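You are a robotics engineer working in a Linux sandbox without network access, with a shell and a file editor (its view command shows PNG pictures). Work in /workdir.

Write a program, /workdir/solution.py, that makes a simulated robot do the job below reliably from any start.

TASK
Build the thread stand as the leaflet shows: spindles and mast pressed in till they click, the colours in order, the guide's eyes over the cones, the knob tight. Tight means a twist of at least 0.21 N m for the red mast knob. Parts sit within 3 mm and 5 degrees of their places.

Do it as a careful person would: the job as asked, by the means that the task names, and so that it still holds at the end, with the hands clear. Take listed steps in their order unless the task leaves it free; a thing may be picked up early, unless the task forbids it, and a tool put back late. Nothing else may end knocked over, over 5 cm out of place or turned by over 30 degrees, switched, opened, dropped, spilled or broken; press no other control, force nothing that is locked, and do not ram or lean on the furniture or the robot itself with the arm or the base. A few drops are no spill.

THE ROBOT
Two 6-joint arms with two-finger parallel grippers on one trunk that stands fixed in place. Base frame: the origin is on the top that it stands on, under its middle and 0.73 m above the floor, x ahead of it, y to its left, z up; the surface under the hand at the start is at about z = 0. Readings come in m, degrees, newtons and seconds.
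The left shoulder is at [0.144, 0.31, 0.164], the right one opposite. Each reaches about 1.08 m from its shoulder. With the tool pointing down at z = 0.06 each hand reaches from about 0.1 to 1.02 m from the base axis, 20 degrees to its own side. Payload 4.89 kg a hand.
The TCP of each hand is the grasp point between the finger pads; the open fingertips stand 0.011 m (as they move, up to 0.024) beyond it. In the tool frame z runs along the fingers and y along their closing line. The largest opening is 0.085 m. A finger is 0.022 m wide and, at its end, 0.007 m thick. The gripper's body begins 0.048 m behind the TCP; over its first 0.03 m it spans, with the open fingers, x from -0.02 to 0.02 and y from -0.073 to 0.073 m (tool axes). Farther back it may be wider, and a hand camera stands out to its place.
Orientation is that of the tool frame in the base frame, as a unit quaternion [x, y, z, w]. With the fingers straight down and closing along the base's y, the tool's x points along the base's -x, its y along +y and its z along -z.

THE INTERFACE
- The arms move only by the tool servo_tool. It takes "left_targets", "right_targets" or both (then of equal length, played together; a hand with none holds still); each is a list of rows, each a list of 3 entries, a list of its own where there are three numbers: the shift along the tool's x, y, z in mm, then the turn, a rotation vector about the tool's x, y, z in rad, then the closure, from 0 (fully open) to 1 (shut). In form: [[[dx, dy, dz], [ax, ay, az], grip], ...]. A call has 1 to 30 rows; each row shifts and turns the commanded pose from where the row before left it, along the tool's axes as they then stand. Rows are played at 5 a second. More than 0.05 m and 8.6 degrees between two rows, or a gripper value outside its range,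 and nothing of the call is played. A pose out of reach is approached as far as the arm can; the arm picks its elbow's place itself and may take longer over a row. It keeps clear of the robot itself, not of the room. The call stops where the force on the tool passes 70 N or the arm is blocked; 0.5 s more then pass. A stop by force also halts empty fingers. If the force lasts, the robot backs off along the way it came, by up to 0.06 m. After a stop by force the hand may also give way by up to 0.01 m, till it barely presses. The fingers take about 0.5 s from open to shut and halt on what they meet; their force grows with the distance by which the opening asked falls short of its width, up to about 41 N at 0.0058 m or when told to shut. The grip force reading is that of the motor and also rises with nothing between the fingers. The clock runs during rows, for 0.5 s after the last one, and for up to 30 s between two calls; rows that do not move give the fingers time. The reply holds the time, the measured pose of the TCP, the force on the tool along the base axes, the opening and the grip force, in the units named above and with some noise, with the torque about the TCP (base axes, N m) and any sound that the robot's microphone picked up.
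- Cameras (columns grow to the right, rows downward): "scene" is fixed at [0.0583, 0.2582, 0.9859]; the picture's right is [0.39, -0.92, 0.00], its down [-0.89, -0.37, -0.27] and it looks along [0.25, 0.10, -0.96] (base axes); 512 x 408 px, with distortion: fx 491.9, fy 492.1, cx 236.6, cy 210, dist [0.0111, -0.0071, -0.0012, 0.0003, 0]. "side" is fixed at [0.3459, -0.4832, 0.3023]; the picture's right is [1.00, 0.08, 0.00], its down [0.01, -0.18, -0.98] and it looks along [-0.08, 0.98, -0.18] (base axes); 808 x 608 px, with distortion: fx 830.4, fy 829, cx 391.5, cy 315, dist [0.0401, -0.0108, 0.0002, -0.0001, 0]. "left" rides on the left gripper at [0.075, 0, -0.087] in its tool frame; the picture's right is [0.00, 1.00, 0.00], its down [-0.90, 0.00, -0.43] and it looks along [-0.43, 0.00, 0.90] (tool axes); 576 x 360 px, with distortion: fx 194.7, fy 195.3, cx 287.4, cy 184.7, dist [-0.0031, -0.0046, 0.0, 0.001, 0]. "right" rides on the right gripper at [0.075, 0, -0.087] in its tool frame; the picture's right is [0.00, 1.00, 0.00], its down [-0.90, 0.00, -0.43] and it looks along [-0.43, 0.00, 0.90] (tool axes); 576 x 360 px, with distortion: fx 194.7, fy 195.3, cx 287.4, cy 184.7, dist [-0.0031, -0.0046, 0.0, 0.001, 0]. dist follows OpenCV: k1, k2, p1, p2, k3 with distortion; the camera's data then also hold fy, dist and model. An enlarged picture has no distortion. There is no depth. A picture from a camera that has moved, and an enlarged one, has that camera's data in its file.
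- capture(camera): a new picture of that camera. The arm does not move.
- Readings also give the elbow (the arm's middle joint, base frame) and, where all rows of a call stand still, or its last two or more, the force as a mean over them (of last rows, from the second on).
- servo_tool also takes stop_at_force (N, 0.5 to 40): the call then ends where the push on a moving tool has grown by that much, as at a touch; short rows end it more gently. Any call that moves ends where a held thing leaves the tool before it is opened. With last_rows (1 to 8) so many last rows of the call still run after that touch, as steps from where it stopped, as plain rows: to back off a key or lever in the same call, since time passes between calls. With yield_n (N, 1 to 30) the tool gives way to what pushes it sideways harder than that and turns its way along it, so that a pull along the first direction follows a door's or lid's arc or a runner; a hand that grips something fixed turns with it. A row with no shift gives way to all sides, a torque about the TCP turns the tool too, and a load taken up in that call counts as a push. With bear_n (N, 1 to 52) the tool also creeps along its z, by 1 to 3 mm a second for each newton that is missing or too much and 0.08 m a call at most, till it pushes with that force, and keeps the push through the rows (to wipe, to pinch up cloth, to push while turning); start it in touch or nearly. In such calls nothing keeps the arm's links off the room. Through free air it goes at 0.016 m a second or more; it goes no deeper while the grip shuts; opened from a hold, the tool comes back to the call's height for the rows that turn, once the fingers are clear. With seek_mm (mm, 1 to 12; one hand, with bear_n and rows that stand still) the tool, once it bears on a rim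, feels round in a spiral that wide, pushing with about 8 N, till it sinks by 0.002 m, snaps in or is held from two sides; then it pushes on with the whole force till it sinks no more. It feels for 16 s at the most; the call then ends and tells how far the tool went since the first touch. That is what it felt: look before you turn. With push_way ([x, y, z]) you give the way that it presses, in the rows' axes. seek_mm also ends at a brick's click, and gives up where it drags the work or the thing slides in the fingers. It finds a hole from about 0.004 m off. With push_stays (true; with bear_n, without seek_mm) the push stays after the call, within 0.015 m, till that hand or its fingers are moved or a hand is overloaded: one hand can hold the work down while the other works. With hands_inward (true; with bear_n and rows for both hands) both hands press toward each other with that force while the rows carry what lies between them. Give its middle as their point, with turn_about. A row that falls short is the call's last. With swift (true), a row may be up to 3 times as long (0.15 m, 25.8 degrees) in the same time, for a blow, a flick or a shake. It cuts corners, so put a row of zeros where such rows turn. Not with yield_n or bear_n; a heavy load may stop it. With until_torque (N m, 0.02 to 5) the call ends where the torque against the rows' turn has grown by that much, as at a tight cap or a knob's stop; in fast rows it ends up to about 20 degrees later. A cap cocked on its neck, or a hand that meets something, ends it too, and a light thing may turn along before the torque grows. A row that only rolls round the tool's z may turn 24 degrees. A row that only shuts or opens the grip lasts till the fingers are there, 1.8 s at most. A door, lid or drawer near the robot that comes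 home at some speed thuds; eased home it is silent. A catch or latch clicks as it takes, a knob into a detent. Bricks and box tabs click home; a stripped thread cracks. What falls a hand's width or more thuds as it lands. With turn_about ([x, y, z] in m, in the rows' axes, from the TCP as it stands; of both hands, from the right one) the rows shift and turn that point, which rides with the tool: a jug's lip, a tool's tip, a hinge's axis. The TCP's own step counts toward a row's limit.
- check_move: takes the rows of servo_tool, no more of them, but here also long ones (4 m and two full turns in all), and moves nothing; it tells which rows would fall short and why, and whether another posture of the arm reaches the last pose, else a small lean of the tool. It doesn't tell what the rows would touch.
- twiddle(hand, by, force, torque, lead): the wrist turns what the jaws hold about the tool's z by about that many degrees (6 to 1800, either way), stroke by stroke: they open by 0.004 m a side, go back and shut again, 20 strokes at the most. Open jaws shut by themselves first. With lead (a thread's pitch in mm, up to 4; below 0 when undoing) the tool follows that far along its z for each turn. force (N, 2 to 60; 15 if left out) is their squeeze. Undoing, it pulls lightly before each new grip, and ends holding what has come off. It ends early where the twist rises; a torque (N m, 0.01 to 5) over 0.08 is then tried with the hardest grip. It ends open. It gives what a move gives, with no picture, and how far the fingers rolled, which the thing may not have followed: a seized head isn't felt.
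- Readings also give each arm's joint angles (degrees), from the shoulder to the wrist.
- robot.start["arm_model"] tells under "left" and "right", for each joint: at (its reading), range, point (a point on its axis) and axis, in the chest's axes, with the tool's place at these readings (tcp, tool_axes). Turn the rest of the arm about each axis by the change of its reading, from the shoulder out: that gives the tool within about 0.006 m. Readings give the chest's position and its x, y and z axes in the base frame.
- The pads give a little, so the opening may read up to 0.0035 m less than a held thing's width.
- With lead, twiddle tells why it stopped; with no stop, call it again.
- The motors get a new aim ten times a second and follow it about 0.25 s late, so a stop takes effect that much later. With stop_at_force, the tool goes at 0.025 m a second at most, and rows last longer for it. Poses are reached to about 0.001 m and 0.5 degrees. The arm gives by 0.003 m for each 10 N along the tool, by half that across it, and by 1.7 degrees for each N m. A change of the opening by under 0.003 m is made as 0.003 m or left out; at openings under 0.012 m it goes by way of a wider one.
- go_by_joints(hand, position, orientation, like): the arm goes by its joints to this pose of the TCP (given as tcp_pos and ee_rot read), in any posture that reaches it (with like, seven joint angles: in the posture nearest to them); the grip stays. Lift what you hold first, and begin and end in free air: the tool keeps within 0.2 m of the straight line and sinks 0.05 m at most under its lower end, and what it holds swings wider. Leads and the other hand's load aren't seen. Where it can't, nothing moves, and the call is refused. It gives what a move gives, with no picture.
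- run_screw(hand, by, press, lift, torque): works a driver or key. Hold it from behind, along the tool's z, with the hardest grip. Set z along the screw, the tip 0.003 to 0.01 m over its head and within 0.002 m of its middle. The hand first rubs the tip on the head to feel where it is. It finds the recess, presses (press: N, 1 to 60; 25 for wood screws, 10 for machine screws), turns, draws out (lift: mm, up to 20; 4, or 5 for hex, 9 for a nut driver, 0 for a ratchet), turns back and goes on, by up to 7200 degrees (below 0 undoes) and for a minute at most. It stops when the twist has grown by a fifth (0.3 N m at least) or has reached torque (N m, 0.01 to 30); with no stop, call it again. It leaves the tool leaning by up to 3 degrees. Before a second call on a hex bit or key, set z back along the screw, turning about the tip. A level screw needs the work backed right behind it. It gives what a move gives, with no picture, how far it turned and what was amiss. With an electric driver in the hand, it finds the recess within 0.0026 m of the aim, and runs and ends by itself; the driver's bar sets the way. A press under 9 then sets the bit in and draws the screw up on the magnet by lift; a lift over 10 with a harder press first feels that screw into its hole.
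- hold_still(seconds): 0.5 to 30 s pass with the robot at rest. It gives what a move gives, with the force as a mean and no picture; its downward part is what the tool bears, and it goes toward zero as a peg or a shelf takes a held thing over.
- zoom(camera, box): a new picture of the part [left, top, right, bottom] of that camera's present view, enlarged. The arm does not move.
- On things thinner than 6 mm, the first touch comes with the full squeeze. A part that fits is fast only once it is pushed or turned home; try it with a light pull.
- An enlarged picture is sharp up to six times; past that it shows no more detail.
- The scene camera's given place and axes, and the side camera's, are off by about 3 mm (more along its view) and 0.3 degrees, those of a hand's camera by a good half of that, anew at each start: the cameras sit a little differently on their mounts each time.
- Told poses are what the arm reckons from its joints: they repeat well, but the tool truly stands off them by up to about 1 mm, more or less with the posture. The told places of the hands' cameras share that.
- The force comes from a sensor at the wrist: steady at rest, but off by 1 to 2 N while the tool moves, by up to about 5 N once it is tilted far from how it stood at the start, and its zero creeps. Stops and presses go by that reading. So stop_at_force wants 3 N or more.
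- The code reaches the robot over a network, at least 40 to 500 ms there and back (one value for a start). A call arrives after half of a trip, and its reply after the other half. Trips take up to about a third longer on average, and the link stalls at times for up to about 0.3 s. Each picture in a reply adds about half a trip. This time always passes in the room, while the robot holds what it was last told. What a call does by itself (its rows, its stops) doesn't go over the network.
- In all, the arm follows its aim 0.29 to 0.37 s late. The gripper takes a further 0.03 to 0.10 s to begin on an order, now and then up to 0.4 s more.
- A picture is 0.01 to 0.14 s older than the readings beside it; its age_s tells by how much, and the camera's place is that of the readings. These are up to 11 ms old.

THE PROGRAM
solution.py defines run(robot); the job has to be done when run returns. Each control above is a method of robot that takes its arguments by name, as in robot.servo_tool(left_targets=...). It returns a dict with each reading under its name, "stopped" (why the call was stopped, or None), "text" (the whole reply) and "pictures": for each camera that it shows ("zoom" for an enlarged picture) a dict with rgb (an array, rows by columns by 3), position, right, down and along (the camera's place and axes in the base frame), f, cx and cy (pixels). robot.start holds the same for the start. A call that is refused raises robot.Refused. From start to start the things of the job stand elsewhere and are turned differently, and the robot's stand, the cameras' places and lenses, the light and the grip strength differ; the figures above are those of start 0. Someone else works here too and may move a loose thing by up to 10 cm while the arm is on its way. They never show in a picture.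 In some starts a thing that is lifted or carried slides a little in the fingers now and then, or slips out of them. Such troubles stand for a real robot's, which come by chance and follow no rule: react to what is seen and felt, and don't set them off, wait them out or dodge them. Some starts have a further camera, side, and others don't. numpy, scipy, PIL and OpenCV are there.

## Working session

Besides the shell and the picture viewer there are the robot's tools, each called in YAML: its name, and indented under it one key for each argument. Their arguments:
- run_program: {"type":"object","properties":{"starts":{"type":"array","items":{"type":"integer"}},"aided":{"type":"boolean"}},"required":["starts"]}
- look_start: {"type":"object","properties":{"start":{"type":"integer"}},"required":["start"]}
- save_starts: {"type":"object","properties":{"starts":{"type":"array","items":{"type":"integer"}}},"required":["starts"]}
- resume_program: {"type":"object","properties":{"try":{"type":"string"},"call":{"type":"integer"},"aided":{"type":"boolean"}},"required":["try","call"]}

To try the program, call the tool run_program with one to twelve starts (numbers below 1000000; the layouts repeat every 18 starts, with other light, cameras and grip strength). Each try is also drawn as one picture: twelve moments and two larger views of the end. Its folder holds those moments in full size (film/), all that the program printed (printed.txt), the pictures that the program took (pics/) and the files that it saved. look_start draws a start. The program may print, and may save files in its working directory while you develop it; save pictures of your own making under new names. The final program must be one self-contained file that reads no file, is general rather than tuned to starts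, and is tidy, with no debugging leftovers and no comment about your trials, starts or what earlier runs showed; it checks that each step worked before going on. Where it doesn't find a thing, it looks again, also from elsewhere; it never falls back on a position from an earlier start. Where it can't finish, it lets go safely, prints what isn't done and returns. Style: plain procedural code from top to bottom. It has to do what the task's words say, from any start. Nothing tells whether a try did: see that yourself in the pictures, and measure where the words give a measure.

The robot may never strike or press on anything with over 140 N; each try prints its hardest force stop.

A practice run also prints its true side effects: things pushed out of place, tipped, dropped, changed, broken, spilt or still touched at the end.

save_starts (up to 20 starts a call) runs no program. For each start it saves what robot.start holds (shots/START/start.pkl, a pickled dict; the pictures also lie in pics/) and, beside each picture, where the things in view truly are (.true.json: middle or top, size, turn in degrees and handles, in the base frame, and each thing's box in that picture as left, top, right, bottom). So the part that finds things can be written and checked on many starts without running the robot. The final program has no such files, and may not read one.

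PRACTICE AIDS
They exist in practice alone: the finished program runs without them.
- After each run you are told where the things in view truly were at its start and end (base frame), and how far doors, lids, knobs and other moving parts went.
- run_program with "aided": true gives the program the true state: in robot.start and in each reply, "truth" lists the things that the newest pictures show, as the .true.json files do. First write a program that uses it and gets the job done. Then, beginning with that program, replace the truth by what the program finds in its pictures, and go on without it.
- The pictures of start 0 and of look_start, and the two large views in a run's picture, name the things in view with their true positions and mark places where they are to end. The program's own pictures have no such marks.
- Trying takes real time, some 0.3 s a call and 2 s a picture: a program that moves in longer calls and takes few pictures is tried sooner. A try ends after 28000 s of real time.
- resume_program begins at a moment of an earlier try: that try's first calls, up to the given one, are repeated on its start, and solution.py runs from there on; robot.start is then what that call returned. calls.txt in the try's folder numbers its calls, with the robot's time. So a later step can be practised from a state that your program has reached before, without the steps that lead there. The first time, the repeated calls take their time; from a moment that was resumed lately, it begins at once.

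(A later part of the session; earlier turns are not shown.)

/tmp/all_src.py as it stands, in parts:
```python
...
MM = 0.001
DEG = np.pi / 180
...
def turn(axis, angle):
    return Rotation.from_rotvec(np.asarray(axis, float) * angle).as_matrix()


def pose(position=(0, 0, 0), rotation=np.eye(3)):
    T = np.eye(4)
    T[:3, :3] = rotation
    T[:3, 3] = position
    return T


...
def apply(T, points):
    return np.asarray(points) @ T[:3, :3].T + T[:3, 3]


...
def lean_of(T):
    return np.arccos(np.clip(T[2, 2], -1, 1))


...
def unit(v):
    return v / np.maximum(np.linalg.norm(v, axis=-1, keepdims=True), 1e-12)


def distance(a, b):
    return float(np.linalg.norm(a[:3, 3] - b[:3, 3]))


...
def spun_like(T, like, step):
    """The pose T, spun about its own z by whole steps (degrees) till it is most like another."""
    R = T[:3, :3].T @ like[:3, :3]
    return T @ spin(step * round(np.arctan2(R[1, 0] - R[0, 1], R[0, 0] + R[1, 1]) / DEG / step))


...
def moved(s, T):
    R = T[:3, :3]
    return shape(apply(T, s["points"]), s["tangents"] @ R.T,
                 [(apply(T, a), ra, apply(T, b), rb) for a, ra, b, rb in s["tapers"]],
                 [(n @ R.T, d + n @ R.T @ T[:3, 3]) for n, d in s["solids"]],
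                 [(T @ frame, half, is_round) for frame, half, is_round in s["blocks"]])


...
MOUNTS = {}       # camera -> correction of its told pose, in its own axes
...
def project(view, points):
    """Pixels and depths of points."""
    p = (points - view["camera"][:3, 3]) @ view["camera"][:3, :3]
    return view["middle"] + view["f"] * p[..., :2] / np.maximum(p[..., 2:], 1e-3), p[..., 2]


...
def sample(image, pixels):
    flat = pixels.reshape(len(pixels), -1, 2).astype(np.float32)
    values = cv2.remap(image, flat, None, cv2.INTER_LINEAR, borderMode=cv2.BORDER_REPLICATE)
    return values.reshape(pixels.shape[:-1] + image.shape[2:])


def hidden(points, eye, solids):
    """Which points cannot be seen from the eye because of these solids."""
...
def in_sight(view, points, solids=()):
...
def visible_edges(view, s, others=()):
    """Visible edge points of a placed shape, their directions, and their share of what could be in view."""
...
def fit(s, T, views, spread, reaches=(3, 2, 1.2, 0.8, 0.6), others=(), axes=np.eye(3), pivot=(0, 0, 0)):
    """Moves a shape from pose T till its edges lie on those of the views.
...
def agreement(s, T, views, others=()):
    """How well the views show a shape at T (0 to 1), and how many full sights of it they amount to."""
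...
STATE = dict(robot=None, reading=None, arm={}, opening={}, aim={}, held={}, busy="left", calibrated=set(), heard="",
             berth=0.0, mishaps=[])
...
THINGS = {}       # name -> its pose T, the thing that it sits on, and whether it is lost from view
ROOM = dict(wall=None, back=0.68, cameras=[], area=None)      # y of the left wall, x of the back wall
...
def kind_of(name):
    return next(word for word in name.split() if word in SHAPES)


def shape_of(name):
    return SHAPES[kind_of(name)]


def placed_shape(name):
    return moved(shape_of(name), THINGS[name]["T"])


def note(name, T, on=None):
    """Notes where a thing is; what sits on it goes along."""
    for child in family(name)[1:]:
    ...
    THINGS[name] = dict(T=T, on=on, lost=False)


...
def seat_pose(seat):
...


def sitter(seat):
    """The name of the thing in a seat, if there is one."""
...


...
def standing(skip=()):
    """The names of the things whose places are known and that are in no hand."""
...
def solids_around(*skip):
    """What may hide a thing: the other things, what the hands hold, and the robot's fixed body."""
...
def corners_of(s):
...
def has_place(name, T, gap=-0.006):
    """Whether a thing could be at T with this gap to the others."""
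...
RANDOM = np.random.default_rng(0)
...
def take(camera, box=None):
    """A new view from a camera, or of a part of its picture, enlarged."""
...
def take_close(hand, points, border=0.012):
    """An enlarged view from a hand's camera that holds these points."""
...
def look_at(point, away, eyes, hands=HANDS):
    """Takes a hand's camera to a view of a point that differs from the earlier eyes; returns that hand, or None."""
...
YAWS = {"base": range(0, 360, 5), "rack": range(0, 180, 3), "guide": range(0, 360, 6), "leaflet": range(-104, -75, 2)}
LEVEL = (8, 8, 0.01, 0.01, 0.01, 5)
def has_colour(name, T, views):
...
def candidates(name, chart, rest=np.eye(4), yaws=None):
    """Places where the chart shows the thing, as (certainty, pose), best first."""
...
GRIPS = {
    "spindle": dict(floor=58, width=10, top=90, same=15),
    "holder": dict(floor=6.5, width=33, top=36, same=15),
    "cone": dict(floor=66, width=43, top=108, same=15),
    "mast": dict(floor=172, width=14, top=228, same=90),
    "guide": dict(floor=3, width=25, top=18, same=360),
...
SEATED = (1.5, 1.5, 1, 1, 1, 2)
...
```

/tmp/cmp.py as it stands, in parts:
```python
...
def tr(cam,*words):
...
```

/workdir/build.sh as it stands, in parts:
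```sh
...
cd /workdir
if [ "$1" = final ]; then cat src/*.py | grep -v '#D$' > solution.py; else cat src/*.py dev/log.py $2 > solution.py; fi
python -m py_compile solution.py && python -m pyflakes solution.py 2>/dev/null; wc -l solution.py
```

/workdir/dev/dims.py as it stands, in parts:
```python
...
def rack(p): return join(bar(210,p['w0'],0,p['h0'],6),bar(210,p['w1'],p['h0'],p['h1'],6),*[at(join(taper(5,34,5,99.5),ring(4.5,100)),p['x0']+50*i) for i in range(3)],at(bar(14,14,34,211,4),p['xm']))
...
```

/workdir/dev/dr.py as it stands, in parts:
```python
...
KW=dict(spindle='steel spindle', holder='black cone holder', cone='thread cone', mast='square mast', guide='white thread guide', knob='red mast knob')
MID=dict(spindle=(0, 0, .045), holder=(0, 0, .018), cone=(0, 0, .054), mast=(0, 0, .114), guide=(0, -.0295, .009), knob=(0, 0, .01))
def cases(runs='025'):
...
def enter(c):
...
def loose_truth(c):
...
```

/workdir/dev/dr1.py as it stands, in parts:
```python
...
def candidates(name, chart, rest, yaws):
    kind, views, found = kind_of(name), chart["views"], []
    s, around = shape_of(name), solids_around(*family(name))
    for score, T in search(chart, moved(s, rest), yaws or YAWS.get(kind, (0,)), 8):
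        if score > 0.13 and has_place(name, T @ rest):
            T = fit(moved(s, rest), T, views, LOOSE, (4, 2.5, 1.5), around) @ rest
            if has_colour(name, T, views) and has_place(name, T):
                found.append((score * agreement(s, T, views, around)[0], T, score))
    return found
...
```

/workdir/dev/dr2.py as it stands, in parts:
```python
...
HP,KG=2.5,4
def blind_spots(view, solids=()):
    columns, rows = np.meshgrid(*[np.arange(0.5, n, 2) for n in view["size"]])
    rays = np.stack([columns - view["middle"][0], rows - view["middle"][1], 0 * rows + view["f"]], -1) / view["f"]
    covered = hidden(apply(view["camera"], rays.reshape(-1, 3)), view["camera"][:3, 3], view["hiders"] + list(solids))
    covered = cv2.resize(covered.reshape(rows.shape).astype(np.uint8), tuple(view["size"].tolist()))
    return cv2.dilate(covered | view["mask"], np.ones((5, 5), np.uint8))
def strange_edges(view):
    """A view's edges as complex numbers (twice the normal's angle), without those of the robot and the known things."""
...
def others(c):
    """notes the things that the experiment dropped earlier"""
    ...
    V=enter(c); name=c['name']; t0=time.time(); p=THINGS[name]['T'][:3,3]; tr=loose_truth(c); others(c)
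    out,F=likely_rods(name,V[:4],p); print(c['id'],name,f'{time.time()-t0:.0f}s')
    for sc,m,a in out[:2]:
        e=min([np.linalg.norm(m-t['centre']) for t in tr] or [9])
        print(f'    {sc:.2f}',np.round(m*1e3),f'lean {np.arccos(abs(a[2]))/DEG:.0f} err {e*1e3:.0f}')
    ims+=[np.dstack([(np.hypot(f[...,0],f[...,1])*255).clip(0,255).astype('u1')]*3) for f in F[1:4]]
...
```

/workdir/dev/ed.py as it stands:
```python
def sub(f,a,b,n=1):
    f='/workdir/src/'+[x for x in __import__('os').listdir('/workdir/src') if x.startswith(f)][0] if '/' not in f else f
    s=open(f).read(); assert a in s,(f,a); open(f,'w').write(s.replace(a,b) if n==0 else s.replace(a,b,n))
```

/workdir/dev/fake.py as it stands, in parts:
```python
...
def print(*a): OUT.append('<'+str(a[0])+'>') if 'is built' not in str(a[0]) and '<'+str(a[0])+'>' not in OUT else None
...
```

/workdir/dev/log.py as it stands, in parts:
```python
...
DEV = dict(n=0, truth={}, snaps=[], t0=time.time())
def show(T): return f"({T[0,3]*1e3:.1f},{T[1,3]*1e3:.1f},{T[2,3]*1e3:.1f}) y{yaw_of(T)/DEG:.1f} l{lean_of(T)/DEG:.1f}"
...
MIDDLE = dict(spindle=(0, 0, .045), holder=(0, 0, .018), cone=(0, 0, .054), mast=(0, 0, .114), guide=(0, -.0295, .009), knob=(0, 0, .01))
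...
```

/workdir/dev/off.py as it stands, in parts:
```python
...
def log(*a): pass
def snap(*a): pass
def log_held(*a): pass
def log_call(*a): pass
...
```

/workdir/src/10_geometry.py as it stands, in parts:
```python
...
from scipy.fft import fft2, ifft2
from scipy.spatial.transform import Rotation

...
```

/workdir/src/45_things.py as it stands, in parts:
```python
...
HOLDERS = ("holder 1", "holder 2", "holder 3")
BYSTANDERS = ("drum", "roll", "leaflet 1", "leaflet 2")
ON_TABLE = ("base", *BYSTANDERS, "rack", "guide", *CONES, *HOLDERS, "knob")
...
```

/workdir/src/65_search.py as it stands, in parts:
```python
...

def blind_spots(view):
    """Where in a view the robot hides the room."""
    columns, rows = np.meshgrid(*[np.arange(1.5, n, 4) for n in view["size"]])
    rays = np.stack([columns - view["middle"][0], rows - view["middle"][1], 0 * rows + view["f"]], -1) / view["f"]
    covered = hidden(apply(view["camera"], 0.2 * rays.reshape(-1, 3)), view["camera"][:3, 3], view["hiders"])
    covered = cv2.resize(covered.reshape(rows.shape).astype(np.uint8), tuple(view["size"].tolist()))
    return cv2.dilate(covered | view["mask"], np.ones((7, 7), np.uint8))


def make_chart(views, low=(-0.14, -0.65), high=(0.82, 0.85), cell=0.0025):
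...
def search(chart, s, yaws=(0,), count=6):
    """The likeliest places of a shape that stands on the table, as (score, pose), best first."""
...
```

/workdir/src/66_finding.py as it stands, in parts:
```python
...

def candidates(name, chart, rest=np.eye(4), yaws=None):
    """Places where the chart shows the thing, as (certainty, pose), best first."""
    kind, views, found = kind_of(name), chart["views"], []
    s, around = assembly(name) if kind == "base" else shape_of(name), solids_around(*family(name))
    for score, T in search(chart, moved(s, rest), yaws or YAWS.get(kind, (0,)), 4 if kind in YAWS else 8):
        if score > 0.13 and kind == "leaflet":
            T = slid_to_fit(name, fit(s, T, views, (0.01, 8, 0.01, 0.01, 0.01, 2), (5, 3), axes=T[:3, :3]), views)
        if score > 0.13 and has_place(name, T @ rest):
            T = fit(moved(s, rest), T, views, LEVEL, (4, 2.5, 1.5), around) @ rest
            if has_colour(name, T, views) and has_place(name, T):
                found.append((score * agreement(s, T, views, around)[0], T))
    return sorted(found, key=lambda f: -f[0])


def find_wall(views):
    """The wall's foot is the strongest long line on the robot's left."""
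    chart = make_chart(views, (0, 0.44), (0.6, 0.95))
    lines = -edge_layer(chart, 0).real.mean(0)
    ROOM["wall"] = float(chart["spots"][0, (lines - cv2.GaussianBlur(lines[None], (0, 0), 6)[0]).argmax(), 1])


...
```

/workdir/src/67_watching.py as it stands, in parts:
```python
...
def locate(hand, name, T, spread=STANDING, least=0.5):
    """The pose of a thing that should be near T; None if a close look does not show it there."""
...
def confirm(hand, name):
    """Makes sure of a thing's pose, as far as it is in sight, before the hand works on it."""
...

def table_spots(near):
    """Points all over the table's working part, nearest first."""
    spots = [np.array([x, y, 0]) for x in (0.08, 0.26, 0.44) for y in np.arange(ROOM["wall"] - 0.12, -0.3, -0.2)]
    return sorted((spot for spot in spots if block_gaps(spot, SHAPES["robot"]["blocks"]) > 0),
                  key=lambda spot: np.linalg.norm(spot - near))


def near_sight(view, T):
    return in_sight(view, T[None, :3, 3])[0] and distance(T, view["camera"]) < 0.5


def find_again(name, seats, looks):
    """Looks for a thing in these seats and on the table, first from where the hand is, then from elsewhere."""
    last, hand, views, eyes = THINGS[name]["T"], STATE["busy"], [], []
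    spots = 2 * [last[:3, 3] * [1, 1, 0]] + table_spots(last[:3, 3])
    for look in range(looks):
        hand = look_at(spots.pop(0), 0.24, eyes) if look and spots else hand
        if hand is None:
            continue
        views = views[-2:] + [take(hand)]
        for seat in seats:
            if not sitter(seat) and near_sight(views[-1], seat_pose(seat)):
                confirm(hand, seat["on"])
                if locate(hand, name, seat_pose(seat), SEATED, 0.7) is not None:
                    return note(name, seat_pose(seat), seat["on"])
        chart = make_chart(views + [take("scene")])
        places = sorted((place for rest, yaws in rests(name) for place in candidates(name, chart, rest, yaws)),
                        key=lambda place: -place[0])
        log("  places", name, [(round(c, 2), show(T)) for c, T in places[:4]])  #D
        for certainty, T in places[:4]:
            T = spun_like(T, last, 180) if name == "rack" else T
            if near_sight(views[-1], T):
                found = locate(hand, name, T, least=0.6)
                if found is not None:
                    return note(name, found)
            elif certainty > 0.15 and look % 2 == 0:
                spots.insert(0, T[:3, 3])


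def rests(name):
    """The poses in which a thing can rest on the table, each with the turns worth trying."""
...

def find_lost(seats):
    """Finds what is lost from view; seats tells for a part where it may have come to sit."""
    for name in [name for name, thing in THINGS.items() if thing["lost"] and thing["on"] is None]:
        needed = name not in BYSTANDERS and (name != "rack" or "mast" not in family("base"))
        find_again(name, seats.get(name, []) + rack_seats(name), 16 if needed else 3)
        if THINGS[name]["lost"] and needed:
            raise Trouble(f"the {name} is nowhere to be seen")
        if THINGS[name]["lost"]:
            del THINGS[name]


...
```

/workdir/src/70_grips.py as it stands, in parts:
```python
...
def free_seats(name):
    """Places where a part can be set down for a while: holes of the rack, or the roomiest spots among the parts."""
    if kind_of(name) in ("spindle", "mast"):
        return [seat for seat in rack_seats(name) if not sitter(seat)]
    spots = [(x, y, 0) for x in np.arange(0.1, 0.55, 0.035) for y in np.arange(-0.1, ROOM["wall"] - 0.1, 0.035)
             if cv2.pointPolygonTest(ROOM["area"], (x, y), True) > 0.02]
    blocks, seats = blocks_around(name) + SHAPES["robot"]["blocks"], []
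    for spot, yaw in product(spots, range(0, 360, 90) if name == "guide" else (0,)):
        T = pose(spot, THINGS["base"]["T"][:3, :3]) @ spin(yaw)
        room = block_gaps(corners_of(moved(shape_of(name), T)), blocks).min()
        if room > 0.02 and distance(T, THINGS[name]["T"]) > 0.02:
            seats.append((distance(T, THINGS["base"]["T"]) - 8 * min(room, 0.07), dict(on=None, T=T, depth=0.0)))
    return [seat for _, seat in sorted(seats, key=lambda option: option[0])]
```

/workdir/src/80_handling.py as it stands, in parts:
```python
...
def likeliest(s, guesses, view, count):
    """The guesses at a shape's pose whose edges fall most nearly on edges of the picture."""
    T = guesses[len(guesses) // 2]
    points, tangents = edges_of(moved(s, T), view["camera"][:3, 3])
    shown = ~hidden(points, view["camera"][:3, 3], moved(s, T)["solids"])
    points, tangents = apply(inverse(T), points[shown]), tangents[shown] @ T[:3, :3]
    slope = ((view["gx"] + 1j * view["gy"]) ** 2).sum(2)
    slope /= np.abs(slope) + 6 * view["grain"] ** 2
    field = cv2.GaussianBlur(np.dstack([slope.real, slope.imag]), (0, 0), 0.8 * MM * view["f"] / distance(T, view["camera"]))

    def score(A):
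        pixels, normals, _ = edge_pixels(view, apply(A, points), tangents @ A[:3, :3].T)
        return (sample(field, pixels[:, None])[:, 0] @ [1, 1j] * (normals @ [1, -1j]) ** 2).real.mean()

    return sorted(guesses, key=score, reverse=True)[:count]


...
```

View /workdir/v/a.png

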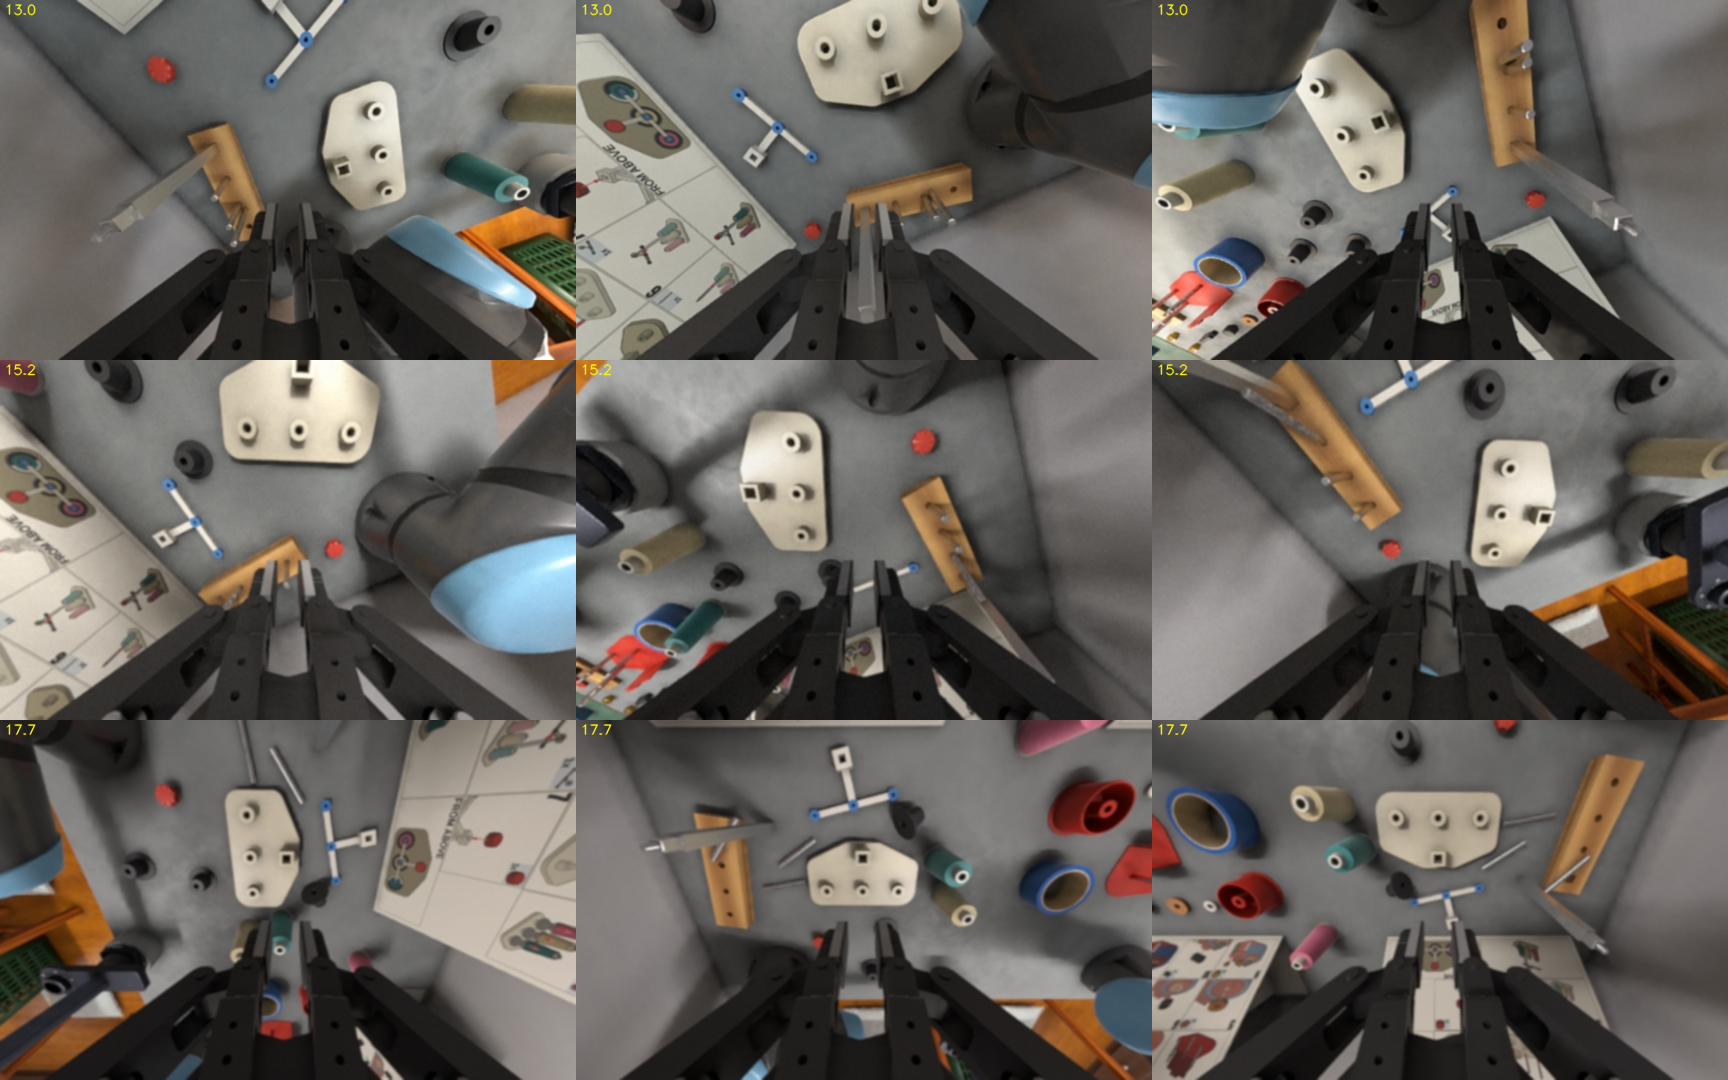

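```bash
cd /workdir; export OMP_NUM_THREADS=1 OPENBLAS_NUM_THREADS=1; cat > dev/dr3.py <<'EOF'
exec(open('/workdir/dev/dr2.py').read())
def fallen_places(name, views, middle):
    s = shape_of(name)
    corners = corners_of(s)
    centre = (corners.min(0) + corners.max(0)) / 2
    corners = corners[ConvexHull(corners).vertices] - centre
    sides = [(a + share * (b - a), unit(b - a), side * (ra + share * (rb - ra))) for a, ra, b, rb in s["tapers"]
             for share in np.arange(0, 1, 1.5 * MM / np.linalg.norm(b - a)) for side in (-1, 1)]
    edges = [(p, t, 0) for p, t in zip(s["points"], s["tangents"])] + sides
    points, tangents, radii = (np.array(column, np.float32) for column in zip(*[edges[i] for i in RANDOM.permutation(len(edges))]))
    fields = [strange_edges(view) for view in views]

    def frames(rows):
        R = Rotation.from_euler("ZYZ", rows[:, 3:]).as_matrix().astype(np.float32)
        return R, np.c_[rows[:, :2], rows[:, 2] - (R[:, 2] @ corners.T).min(1)]

    def scores(rows, count):
        R, place = frames(rows)
        spots, ways = place[:, None] + (points[:count] - centre) @ R.transpose(0, 2, 1), tangents[:count] @ R.transpose(0, 2, 1)
        total, weight = 0, 0.7
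        for view, field in zip(views, fields):
            here = spots + radii[:count, None] * unit(np.cross(R[:, :, 2], place - view["camera"][:3, 3]))[:, None]
            pixels = project(view, here)[0]
            seen = sample(field, pixels)
            total = total - (seen @ [1, 1j, 0] * (unit(project(view, here + MM * ways)[0] - pixels) @ [1, -1j]) ** 2).real.mean(1)
            weight = weight + seen[..., 2].mean(1)
        return total / weight

    def best(rows, count, keep):
        score = np.concatenate([scores(part, count) for part in np.array_split(rows, 1 + len(rows) // 10000)])
        order = np.argsort(-score)[:keep]
        return rows[order], score[order]

    def distinct(rows, count):
        kept = [0]
        for i in range(len(rows)):
            if len(kept) < count and np.linalg.norm((rows[kept] - rows[i]) * [1, 1, 1, 0, 0.03, 0], axis=1).min() > 0.012:
                kept.append(i)
        return kept

    n = 600000
    rows = RANDOM.uniform((-0.2, -0.2, 0, 0, 0, 0), (0.2, 0.2, 0, 2 * np.pi, 2, 0), (n, 6)) + [*middle[:2], 0, 0, 0, 0]
    rows[:, 2] = RANDOM.choice((0, 0, 0.016, 0.034), n)
    rows[:n // 5, 4], rows[n // 5:3 * n // 5, 4] = 0, np.pi / 2
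    for count, keep in ((5, 60000), (20, 8000), (80, 3000)):
        rows, score = best(rows, count, keep)
    long = np.ptp(corners[:, 2])
    for size in (5, 4, 3, 2, 1.5, 1):
        rows = np.repeat(rows[distinct(rows, 40)], 120, 0)
        steps = RANDOM.normal(size=rows.shape) * size * MM * [1, 1, 0, 2 / long, 2 / long, 0] * RANDOM.random((len(rows), 1))
        steps[np.isin(rows[:, 4], (0, np.pi / 2)), 4] = 0
        steps[rows[:, 4] == 0, 3] *= 20
        steps[:, :2] += RANDOM.normal(size=(len(rows), 1)) * size * MM * long * 20 * frames(rows)[0][:, :2, 2]
        rows, score = best(rows + steps, 160, len(rows))
    for t in tr:
        a=np.arange(0,360,1)*DEG; rr=np.c_[np.tile([*t['centre'][:2],0],(360,1)),a,0*a+t['tilt']*DEG,0*a]; rr[:,2]=t['centre'][2]-frames(rr)[1][:,2]
        print('  truth',t['centre'],t['tilt'],round(scores(rr,160).max(),2), end='')
    print()
    kept = distinct(rows, 6)
    return [(sc, pose(place, R) @ pose(-centre)) for sc, R, place in zip(score[kept], *frames(rows[kept]))]
from scipy.spatial import ConvexHull
for c in cases():
    if c['id'] not in sys.argv: continue
    V=enter(c); name=c['name']; t0=time.time(); p=THINGS[name]['T'][:3,3]; tr=loose_truth(c); others(c)
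    p=(p+tr[-1]['centre'])/2; VV=V[:4]
    out=fallen_places(name,VV,p); print(c['id'],name,f'{time.time()-t0:.0f}s'); around=solids_around()
    for sc,T in out[:4]:
        m=apply(T,MID[kind_of(name)]); e=min([np.linalg.norm(m-t['centre']) for t in tr] or [9])
        F=fit(shape_of(name),T,VV,(3,3,1,1,1,3),(2.5,1.5,1),around,pivot=MID[kind_of(name)]); m2=apply(F,MID[kind_of(name)]); e2=min([np.linalg.norm(m2-t['centre']) for t in tr] or [9])
        print(f'    {sc:.2f}',np.round(m*1e3),f'lean {lean_of(T)/DEG:.0f} err {e*1e3:.0f} | place {has_place(name,T)} agree {agreement(shape_of(name),F,VV,around)[0]:.2f} err {e2*1e3:.0f}')
EOF
(python dev/dr3.py 13.6 13.0 13.1 13.3 15.2 > /tmp/a1.txt & python dev/dr3.py 17.2 17.7 16.2 16.1 17.0 > /tmp/a2.txt; wait); cat /tmp/a1.txt /tmp/a2.txt | cut -c1-150
```

```text
  truth [0.234, 0.48, 0.079] 0 0.25
13.0 spindle 1 9s
    0.25 [234. 481.  79.] lean 0 err 1 | place True agree 0.81 err 2
    0.25 [498. 589.   5.] lean 90 err 296 | place True agree 0.64 err 298
    0.23 [ 70. 564.  35.] lean 47 err 190 | place True agree 0.49 err 188
    0.23 [486. 589.   5.] lean 90 err 285 | place True agree 0.61 err 288
  truth [0.27, 0.583, 0.005] 90 0.33  truth [0.264, 0.469, 0.079] 0 0.27
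13.1 spindle 2 8s
    0.38 [274. 580.  21.] lean 112 err 17 | place True agree 0.59 err 16
    0.37 [276. 578.  24.] lean 65 err 20 | place True agree 0.54 err 18
    0.36 [273. 570.  31.] lean 77 err 29 | place True agree 0.66 err 29
    0.36 [266. 593.   5.] lean 90 err 11 | place True agree 0.66 err 10
  truth [0.15, 0.119, 0.023] 94 0.29
13.3 teal cone 8s
    0.28 [150. 119.  26.] lean 90 err 3 | place True agree 0.89 err 1
    0.25 [143. 109.  26.] lean 90 err 13 | place True agree 0.64 err 10
    0.24 [ 16. 143.  88.] lean 52 err 151 | place True agree 0.33 err 151
    0.22 [  9. 124.  87.] lean 54 err 154 | place True agree 0.29 err 155
  truth [0.28, 0.328, 0.114] 0 0.22
13.6 mast 8s
    0.24 [280. 327. 114.] lean 0 err 1 | place True agree 0.74 err 1
    0.23 [281. 326. 148.] lean 0 err 34 | place True agree 0.56 err 34
    0.22 [281. 327. 130.] lean 0 err 16 | place True agree 0.58 err 17
    0.19 [289. 340. 114.] lean 0 err 15 | place True agree 0.49 err 15
  truth [0.265, 0.384, 0.055] 0 0.19  truth [0.315, 0.385, 0.055] 0 0.14  truth [0.385, 0.387, 0.069] 30 0.17
15.2 spindle 3 8s
    0.36 [138. 408.  45.] lean 14 err 130 | place True agree 0.34 err 128
    0.31 [137. 410.  33.] lean 130 err 132 | place True agree 0.36 err 131
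    0.30 [138. 425.  21.] lean 68 err 138 | place True agree 0.39 err 138
    0.29 [138. 437.  19.] lean 72 err 142 | place True agree 0.35 err 141
  truth [0.218, 0.375, 0.055] 0 0.14  truth [0.245, 0.212, 0.021] 90 0.26
16.1 spindle 2 8s
    0.30 [244. 213.  15.] lean 77 err 6 | place False agree 0.66 err 7
    0.28 [242. 212.  21.] lean 90 err 3 | place True agree 0.61 err 2
    0.28 [237. 214.  32.] lean 51 err 14 | place False agree 0.48 err 15
    0.28 [241. 204.  29.] lean 123 err 12 | place False agree 0.53 err 12
  truth [0.218, 0.375, 0.055] 0 0.15  truth [0.245, 0.212, 0.021] 90 0.22  truth [0.371, 0.114, 0.012] 94 0.24
16.2 spindle 3 9s
    0.32 [249. 216.  21.] lean 90 err 6 | place True agree 0.73 err 6
    0.29 [384. 221.   5.] lean 90 err 108 | place True agree 0.69 err 106
    0.29 [244. 215.   5.] lean 90 err 16 | place False agree 0.00 err 16
    0.28 [378. 138.  61.] lean 14 err 55 | place True agree 0.39 err 55
  truth [0.351, 0.342, 0.005] 90 0.36
17.0 spindle 1 8s
    0.39 [356. 343.   5.] lean 90 err 5 | place True agree 0.65 err 5
    0.36 [351. 339.  24.] lean 64 err 19 | place True agree 0.51 err 18
    0.36 [352. 340.  21.] lean 90 err 16 | place True agree 0.50 err 14
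    0.36 [349. 343.  26.] lean 119 err 21 | place True agree 0.52 err 20
  truth [0.351, 0.342, 0.005] 90 0.39  truth [0.288, 0.376, 0.005] 90 0.4  truth [0.379, 0.448, 0.039] 90 0.31
17.2 spindle 3 8s
    0.46 [354. 348.   5.] lean 90 err 7 | place True agree 0.77 err 6
    0.44 [293. 376.   5.] lean 90 err 6 | place True agree 0.85 err 5
    0.42 [358. 345.  21.] lean 111 err 17 | place True agree 0.67 err 16
    0.42 [356. 347.  24.] lean 65 err 20 | place True agree 0.65 err 19
  truth [0.398, 0.382, 0.114] 0 0.2
17.7 mast 8s
    0.25 [367. 310.  93.] lean 39 err 81 | place True agree 0.34 err 80
    0.24 [362. 320.  96.] lean 36 err 74 | place True agree 0.37 err 75
    0.24 [386. 290.   7.] lean 90 err 141 | place True agree 0.41 err 141
    0.23 [372. 299.  83.] lean 47 err 92 | place True agree 0.37 err 93
```

```bash
cd /workdir; cat > /tmp/e.py <<'EOF'
exec(open('dev/ed.py').read())
sub('10','from scipy.spatial.transform import Rotation','from scipy.spatial import ConvexHull\nfrom scipy.spatial.transform import Rotation')
sub('65','''def blind_spots(view):
    """Where in a view the robot hides the room."""
    columns, rows = np.meshgrid(*[np.arange(1.5, n, 4) for n in view["size"]])
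    rays = np.stack([columns - view["middle"][0], rows - view["middle"][1], 0 * rows + view["f"]], -1) / view["f"]
    covered = hidden(apply(view["camera"], 0.2 * rays.reshape(-1, 3)), view["camera"][:3, 3], view["hiders"])
''','''def blind_spots(view, solids=()):
    """Where in a view the robot or these solids hide the room."""
    columns, rows = np.meshgrid(*[np.arange(1.5, n, 4) for n in view["size"]])
    rays = np.stack([columns - view["middle"][0], rows - view["middle"][1], 0 * rows + view["f"]], -1) / view["f"]
    covered = hidden(apply(view["camera"], rays.reshape(-1, 3)), view["camera"][:3, 3], view["hiders"] + list(solids))
''')
open('src/65_search.py','a').write('''

# ---------------------------------------------------------------- searching for a part that has fallen
# Random poses are scored on the edges that no known thing explains, and the best are varied ever less. A pose is a
# row: x and y of the part's middle, the height that it rests on, the heading toward which it leans, and the lean.

def strange_edges(view, spot):
    """A view's sharp edges, but for those of known things (two channels, at twice their angle), and what is in sight."""
    pixel = max(1.0, 1.2 * MM * view["f"] / np.linalg.norm(view["camera"][:3, 3] - spot))
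    covered = blind_spots(view, solids_around("base", "rack"))
    known = covered.copy()
    for name in {"base", "rack"} & set(standing()):
        for place in project(view, visible_edges(view, placed_shape(name))[0])[0]:
            cv2.circle(known, place.round().astype(int).tolist(), round(2 * pixel), 1, -1)
    slope = ((view["gx"] + 1j * view["gy"]) ** 2).sum(2)
    sharp = cv2.morphologyEx(np.sqrt(np.abs(slope)), cv2.MORPH_TOPHAT, np.ones((7, 7), np.uint8)) ** 2
    slope *= (1 - known) * sharp / (sharp + 4 * view["grain"] ** 2) / (np.abs(slope) + 1e-6)
    field = cv2.GaussianBlur(np.dstack([slope.real, slope.imag, 1 - covered]).astype(np.float32), (0, 0), 1.2 * pixel)
    field[[0, -1]], field[:, [0, -1]] = 0, 0
    return field


def middle_of(s):
    return (corners_of(s).min(0) + corners_of(s).max(0)) / 2


def sketch(s):
    """A shape about its middle: hull corners, and edge points in random order as (point, direction, offset aside)."""
    sides = [[*(a + share * (b - a)), *unit(b - a), side * (ra + share * (rb - ra))] for a, ra, b, rb in s["tapers"]
             for share in np.arange(0, 1, 1.5 * MM / np.linalg.norm(b - a)) for side in (-1, 1)]
    edges = RANDOM.permutation(np.vstack([np.c_[s["points"], s["tangents"], 0 * s["points"][:, 0]], *sides]))
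    corners = corners_of(s)
    return corners[ConvexHull(corners).vertices] - middle_of(s), edges - np.r_[middle_of(s), 0, 0, 0, 0]


def row_frames(rows, corners):
    R = Rotation.from_euler("ZY", rows[:, 3:]).as_matrix()
    return R, np.c_[rows[:, :2], rows[:, 2] - (R[:, 2] @ corners.T).min(1)]


def best_rows(rows, corners, edges, fields):
    """The rows of poses in the order of how well these edges fall on those of the views' fields."""
    scores = []
    for some in np.array_split(rows, 1 + len(rows) // 10000):
        (R, middles), total, weight = row_frames(some, corners), 0, 0.7
        points, tangents = middles[:, None] + edges[:, :3] @ R.swapaxes(1, 2), edges[:, 3:6] @ R.swapaxes(1, 2)
        for view, field in fields:
            outline = points + edges[:, 6:] * unit(np.cross(R[:, :, 2], middles - view["camera"][:3, 3]))[:, None]
            pixels = project(view, outline)[0]
            seen, ways = sample(field, pixels), unit(project(view, outline + MM * tangents)[0] - pixels)
            total = total + (seen @ [1, 1j, 0] * (ways @ [1, -1j]) ** 2).real.mean(1)
            weight = weight + seen[..., 2].mean(1)
        scores.append(total / weight)
    return rows[np.argsort(np.concatenate(scores))]


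def distinct(rows, count):
    kept = rows[:1]
    for row in rows:
        if len(kept) < count and np.linalg.norm((kept - row) * [1, 1, 1, 0, 0.03], axis=1).min() > 0.012:
            kept = np.vstack([kept, row])
    return kept


def search_fallen(s, views, spot, reach):
    """The likeliest poses of a shape that stands, lies or leans near a spot, on the table, the base or the rack."""
    (corners, edges), fields = sketch(s), [(view, strange_edges(view, spot)) for view in views]
    length, n = np.ptp(corners[:, 2]), 100000 + int(3e6 * reach)
    rows = RANDOM.uniform([*spot[:2] - reach, 0, 0, 0], [*spot[:2] + reach, 0, 2 * np.pi, 2], (n, 5))
    rows[:, 2] = RANDOM.choice((0, 0, 0.016, 0.034), n)
    rows[:n // 5, 4], rows[n // 5:3 * n // 5, 4] = 0, np.pi / 2
    for count, keep in ((5, 60000), (20, 8000), (80, 8000)):
        rows = best_rows(rows, corners, edges[:count], fields)[:keep]
    for size in (5, 4, 3, 2, 1.5, 1):
        rows = np.repeat(distinct(rows, 50), 100, 0)
        steps = RANDOM.normal(size=rows.shape) * RANDOM.random((len(rows), 1)) * [1, 1, 0, 2 / length, 2 / length]
        steps[:, :2] += RANDOM.normal(size=(len(rows), 1)) * 20 * length * row_frames(rows, corners)[0][:, :2, 2]
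        steps[np.isin(rows[:, 4], (0, np.pi / 2)), 4] = 0
        steps[rows[:, 4] == 0, 3] *= 20
        rows = best_rows(rows + size * MM * steps, corners, edges[:160], fields)
    return [pose(middle, R) @ pose(-middle_of(s)) for R, middle in zip(*row_frames(distinct(rows, 25), corners))]
''')
sub('66','''def candidates(name, chart, rest=np.eye(4), yaws=None):
    """Places where the chart shows the thing, as (certainty, pose), best first."""''','''def candidates(name, chart):
    """Places where the chart shows the thing standing, as (certainty, pose), best first."""''')
sub('66','search(chart, moved(s, rest), yaws or YAWS.get(kind, (0,)),','search(chart, s, YAWS.get(kind, (0,)),')
sub('66','''has_place(name, T @ rest):
            T = fit(moved(s, rest), T, views, LEVEL, (4, 2.5, 1.5), around) @ rest''','''has_place(name, T):
            T = fit(s, T, views, LEVEL, (4, 2.5, 1.5), around)''')
sub('66','''def find_wall(views):''','''def fallen_candidates(name, views, spot, reach):
    """Poses near a spot in which the views show a fallen part, as (certainty, pose), best first."""
    s, around, found = shape_of(name), solids_around(), []
    for T in search_fallen(s, views, spot, reach):
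        for spread, doubt in ((3, 3, 0.3, 0.3, 0.3, 3), 0), ((3, 3, 3, 4, 4, 4), 0.05):
            T = fit(s, T, views, spread, (2.5, 1.5, 1), around, pivot=middle_of(s)) if has_place(name, T, -0.01) else T
            share, sights = agreement(s, T, views, around)
            corners = apply(T, corners_of(s))
            if (has_place(name, T, -0.003) and has_colour(name, T, views) and corners[:, 2].min() > -0.003
                    and corners[:, 1].mean() < ROOM["wall"] - 0.025):
                found.append((share * min(sights / 2, 1) ** 0.5 - doubt, T))
    return sorted(found, key=lambda f: -f[0])


def find_wall(views):''')
s=open('src/67_watching.py').read()
a=s.index('def table_spots'); b=s.index('def find_lost')
s=s[:a]+'''def table_spots(near):
    """Points all over the table's working part, nearest first."""
    spots = [np.array([x, y, 0]) for x in (0.18, 0.42) for y in np.arange(ROOM["wall"] - 0.13, -0.3, -0.24)]
    return sorted(spots, key=lambda spot: np.linalg.norm(spot - near))


def near_sight(view, T):
    return in_sight(view, T[None, :3, 3])[0] and distance(T, view["camera"]) < 0.5


def find_seated(name, view, seats):
    """Notes a thing if it is in one of the seats that this view holds."""
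    for seat in seats:
        if THINGS[name]["lost"] and not sitter(seat) and near_sight(view, seat_pose(seat)):
            confirm(view["name"], seat["on"])
            if locate(view["name"], name, seat_pose(seat), SEATED, 0.7) is not None:
                note(name, seat_pose(seat), seat["on"])


def find_standing(name, views):
    """Notes a thing if it stands on the table near the last view; else returns a place farther off that may be it."""
    hints = []
    for certainty, T in candidates(name, make_chart(views + [take("scene")]))[:4]:
        T = spun_like(T, THINGS[name]["T"], 180) if name == "rack" else T
        log("  place", name, round(certainty, 2), show(T))  #D
        if near_sight(views[-1], T):
            found = locate(views[-1]["name"], name, T, least=0.7)
            if found is not None:
                note(name, found)
                return []
        elif certainty > 0.15:
            hints.append(T[:3, 3])
    return hints[:1]


def find_fallen(name, views, spot):
    """Notes a part if it has fallen near a spot: the likeliest places are looked at closely from three sides."""
    s, tried = shape_of(name), []
    for certainty, T in fallen_candidates(name, views, spot, 0.2):
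        middle, close, eyes = apply(T, middle_of(s)), [], []
        if certainty < 0.45 or len(tried) > 2 or any(np.linalg.norm(middle - place) < 0.035 for place in tried):
            continue
        tried.append(middle)
        while len(close) < 3 and look_at(middle, 0.16 + middle[2], eyes):
            close.append(take_close(STATE["busy"], apply(T, corners_of(s)), 0.04))
        found = fallen_candidates(name, close, middle, 0.035) if len(close) > 1 else []
        log_fallen(name, certainty, T, found, views, close, spot)  #D
        if found and found[0][0] > 0.6:
            return note(name, found[0][1])


def find_again(name, seats, rounds):
    """Looks for a thing in these seats and all around: from where the hand is, then at spot after spot."""
    last = THINGS[name]["T"][:3, 3] * [1, 1, 0]
    spots, visited = [last] + table_spots(last), []
    while spots and len(visited) < rounds and THINGS[name]["lost"]:
        spot, views, eyes, hints = spots.pop(0), [], [], []
        visited.append(spot)
        while THINGS[name]["lost"] and len(eyes) < 3 and (not views and spot is last or look_at(spot, 0.24, eyes)):
            views.append(take(STATE["busy"]))
            find_seated(name, views[-1], seats)
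            if THINGS[name]["lost"] and kind_of(name) not in RODS:
                hints = find_standing(name, views[-3:])
        if THINGS[name]["lost"] and kind_of(name) in GRIPS and len(views) > 1:
            find_fallen(name, views, spot)
        spots = [hint for hint in hints if np.linalg.norm(visited - hint, axis=1).min() > 0.05] + spots


'''+s[b:]
s=s.replace('16 if needed else 3)','12 if needed else 1)')
open('src/67_watching.py','w').write(s)
sub('45','''BYSTANDERS =''','''RODS = ("spindle", "mast")
BYSTANDERS =''')
sub('70','kind_of(name) in ("spindle", "mast")','kind_of(name) in RODS')
sub('90','kind_of(name) in ("spindle", "mast")','kind_of(name) in RODS',0)
open('dev/log.py','a').write('''def slim_view(v):
    v = {k: x for k, x in v.items() if k not in ('gx', 'gy')}; v['image'] = v['image'].clip(0, 255).astype('u1'); return v
def log_fallen(name, certainty, T, found, views, close, spot):
    mid = lambda A: f"{np.round(apply(A, MIDDLE[kind_of(name)]) * 1e3).tolist()} l{lean_of(A) / DEG:.0f}"
    log('  fallen', name, f'{certainty:.2f}', mid(T), '->', [(round(c, 2), mid(A)) for c, A in found[:3]])
    with open('fallen.pkl', 'ab') as f:
        pickle.dump(dict(name=name, T=T, spot=spot, views=[slim_view(v) for v in views], close=[slim_view(v) for v in close], things={k: dict(v) for k, v in THINGS.items()},
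                         room=dict(ROOM), mounts=dict(MOUNTS), arm=STATE['arm'], truth=DEV.get('last')), f)
''')
sub('./dev/off.py','def snap(*a): pass','def snap(*a): pass\ndef log_fallen(*a): pass')
EOF
python /tmp/e.py; ./build.sh dev
cat > dev/dr4.py <<'EOF'
exec(open('/workdir/dev/dr.py').read())
def others(c):
    for i,t in enumerate(c['truth']):
        k=next((k for k in KW if KW[k] in t['name']),None)
        if k and k!=kind_of(c['name']) and all(np.linalg.norm(t['centre']-apply(THINGS[n]['T'],MID[k]))>.006 for n in standing() if kind_of(n)==k):
            R=turn(Z,t['yaw']*DEG)@turn(Y,t['tilt']*DEG); note(f'{k} x{i}',pose(t['centre']-R@MID[k],R))
for c in cases():
    if c['id'] not in sys.argv: continue
    V=enter(c); name=c['name']; t0=time.time(); p=THINGS[name]['T'][:3,3]; tr=loose_truth(c); others(c)
    p=(p+tr[-1]['centre'])/2*[1,1,0]
    out=fallen_candidates(name,V[:4],p,.2); print(c['id'],name,f'{time.time()-t0:.0f}s',end=' '); seen=[]
    for sc,T in out:
        m=apply(T,MID[kind_of(name)]); e=min([np.linalg.norm(m-t['centre']) for t in tr] or [9])
        if len(seen)<3 and all(np.linalg.norm(m-s)>.035 for s in seen): seen.append(m); print(f'| {sc:.2f}',np.round(m*1e3),f'l{lean_of(T)/DEG:.0f} err {e*1e3:.0f}',end=' ')
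    print()
EOF
export OMP_NUM_THREADS=1 OPENBLAS_NUM_THREADS=1;(python dev/dr4.py 13.6 13.0 13.1 13.3 15.2 13.2 > /tmp/a1.txt & python dev/dr4.py 17.2 17.7 16.2 16.1 17.0 > /tmp/a2.txt; wait); cat /tmp/a1.txt /tmp/a2.txt | cut -c1-190
```

```text
2142 solution.py
13.0 spindle 1 9s | 0.80 [233. 481.  79.] l0 err 1 | 0.54 [288. 299.  21.] l90 err 198 
13.1 spindle 2 9s | 0.62 [272. 549.  52.] l107 err 58 | 0.52 [249. 571.  34.] l47 err 38 
13.2 holder 1 6s | 0.84 [284. 165.  26.] l20 err 1 | 0.37 [305. 306.  62.] l90 err 147 | 0.36 [379.  92.  52.] l0 err 121 
13.3 teal cone 11s | 0.73 [149. 119.  25.] l91 err 2 | 0.38 [164. 124.  58.] l118 err 38 
13.6 mast 10s | 0.74 [280. 328. 114.] l0 err 1 | 0.50 [270. 335. 148.] l0 err 36 | 0.38 [228. 505. 109.] l52 err 184 
15.2 spindle 3 9s | 0.72 [196. 239.   5.] l90 err 168 | 0.55 [146. 272.  12.] l99 err 168 | 0.33 [140. 419.  45.] l0 err 130 
16.1 spindle 2 9s | 0.60 [243. 211.  21.] l90 err 2 | 0.48 [139. 404.  41.] l34 err 85 | 0.42 [221. 382.  74.] l38 err 21 
16.2 spindle 3 9s | 0.74 [250. 216.  21.] l90 err 6 | 0.40 [369. 144.  41.] l30 err 42 | 0.30 [313. 231.  26.] l61 err 71 
17.0 spindle 1 10s | 0.66 [356. 344.   5.] l90 err 5 | 0.57 [346. 340.  41.] l117 err 36 | 0.39 [356. 303.  37.] l41 err 51 
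17.2 spindle 3 9s | 0.85 [293. 377.   5.] l90 err 5 | 0.76 [354. 347.   5.] l90 err 6 | 0.58 [343. 366.  38.] l40 err 41 
17.7 mast 10s | 0.48 [375. 311.  10.] l92 err 128 | 0.41 [390. 280.  31.] l104 err 132 | 0.35 [365. 314. 114.] l34 err 76 
```

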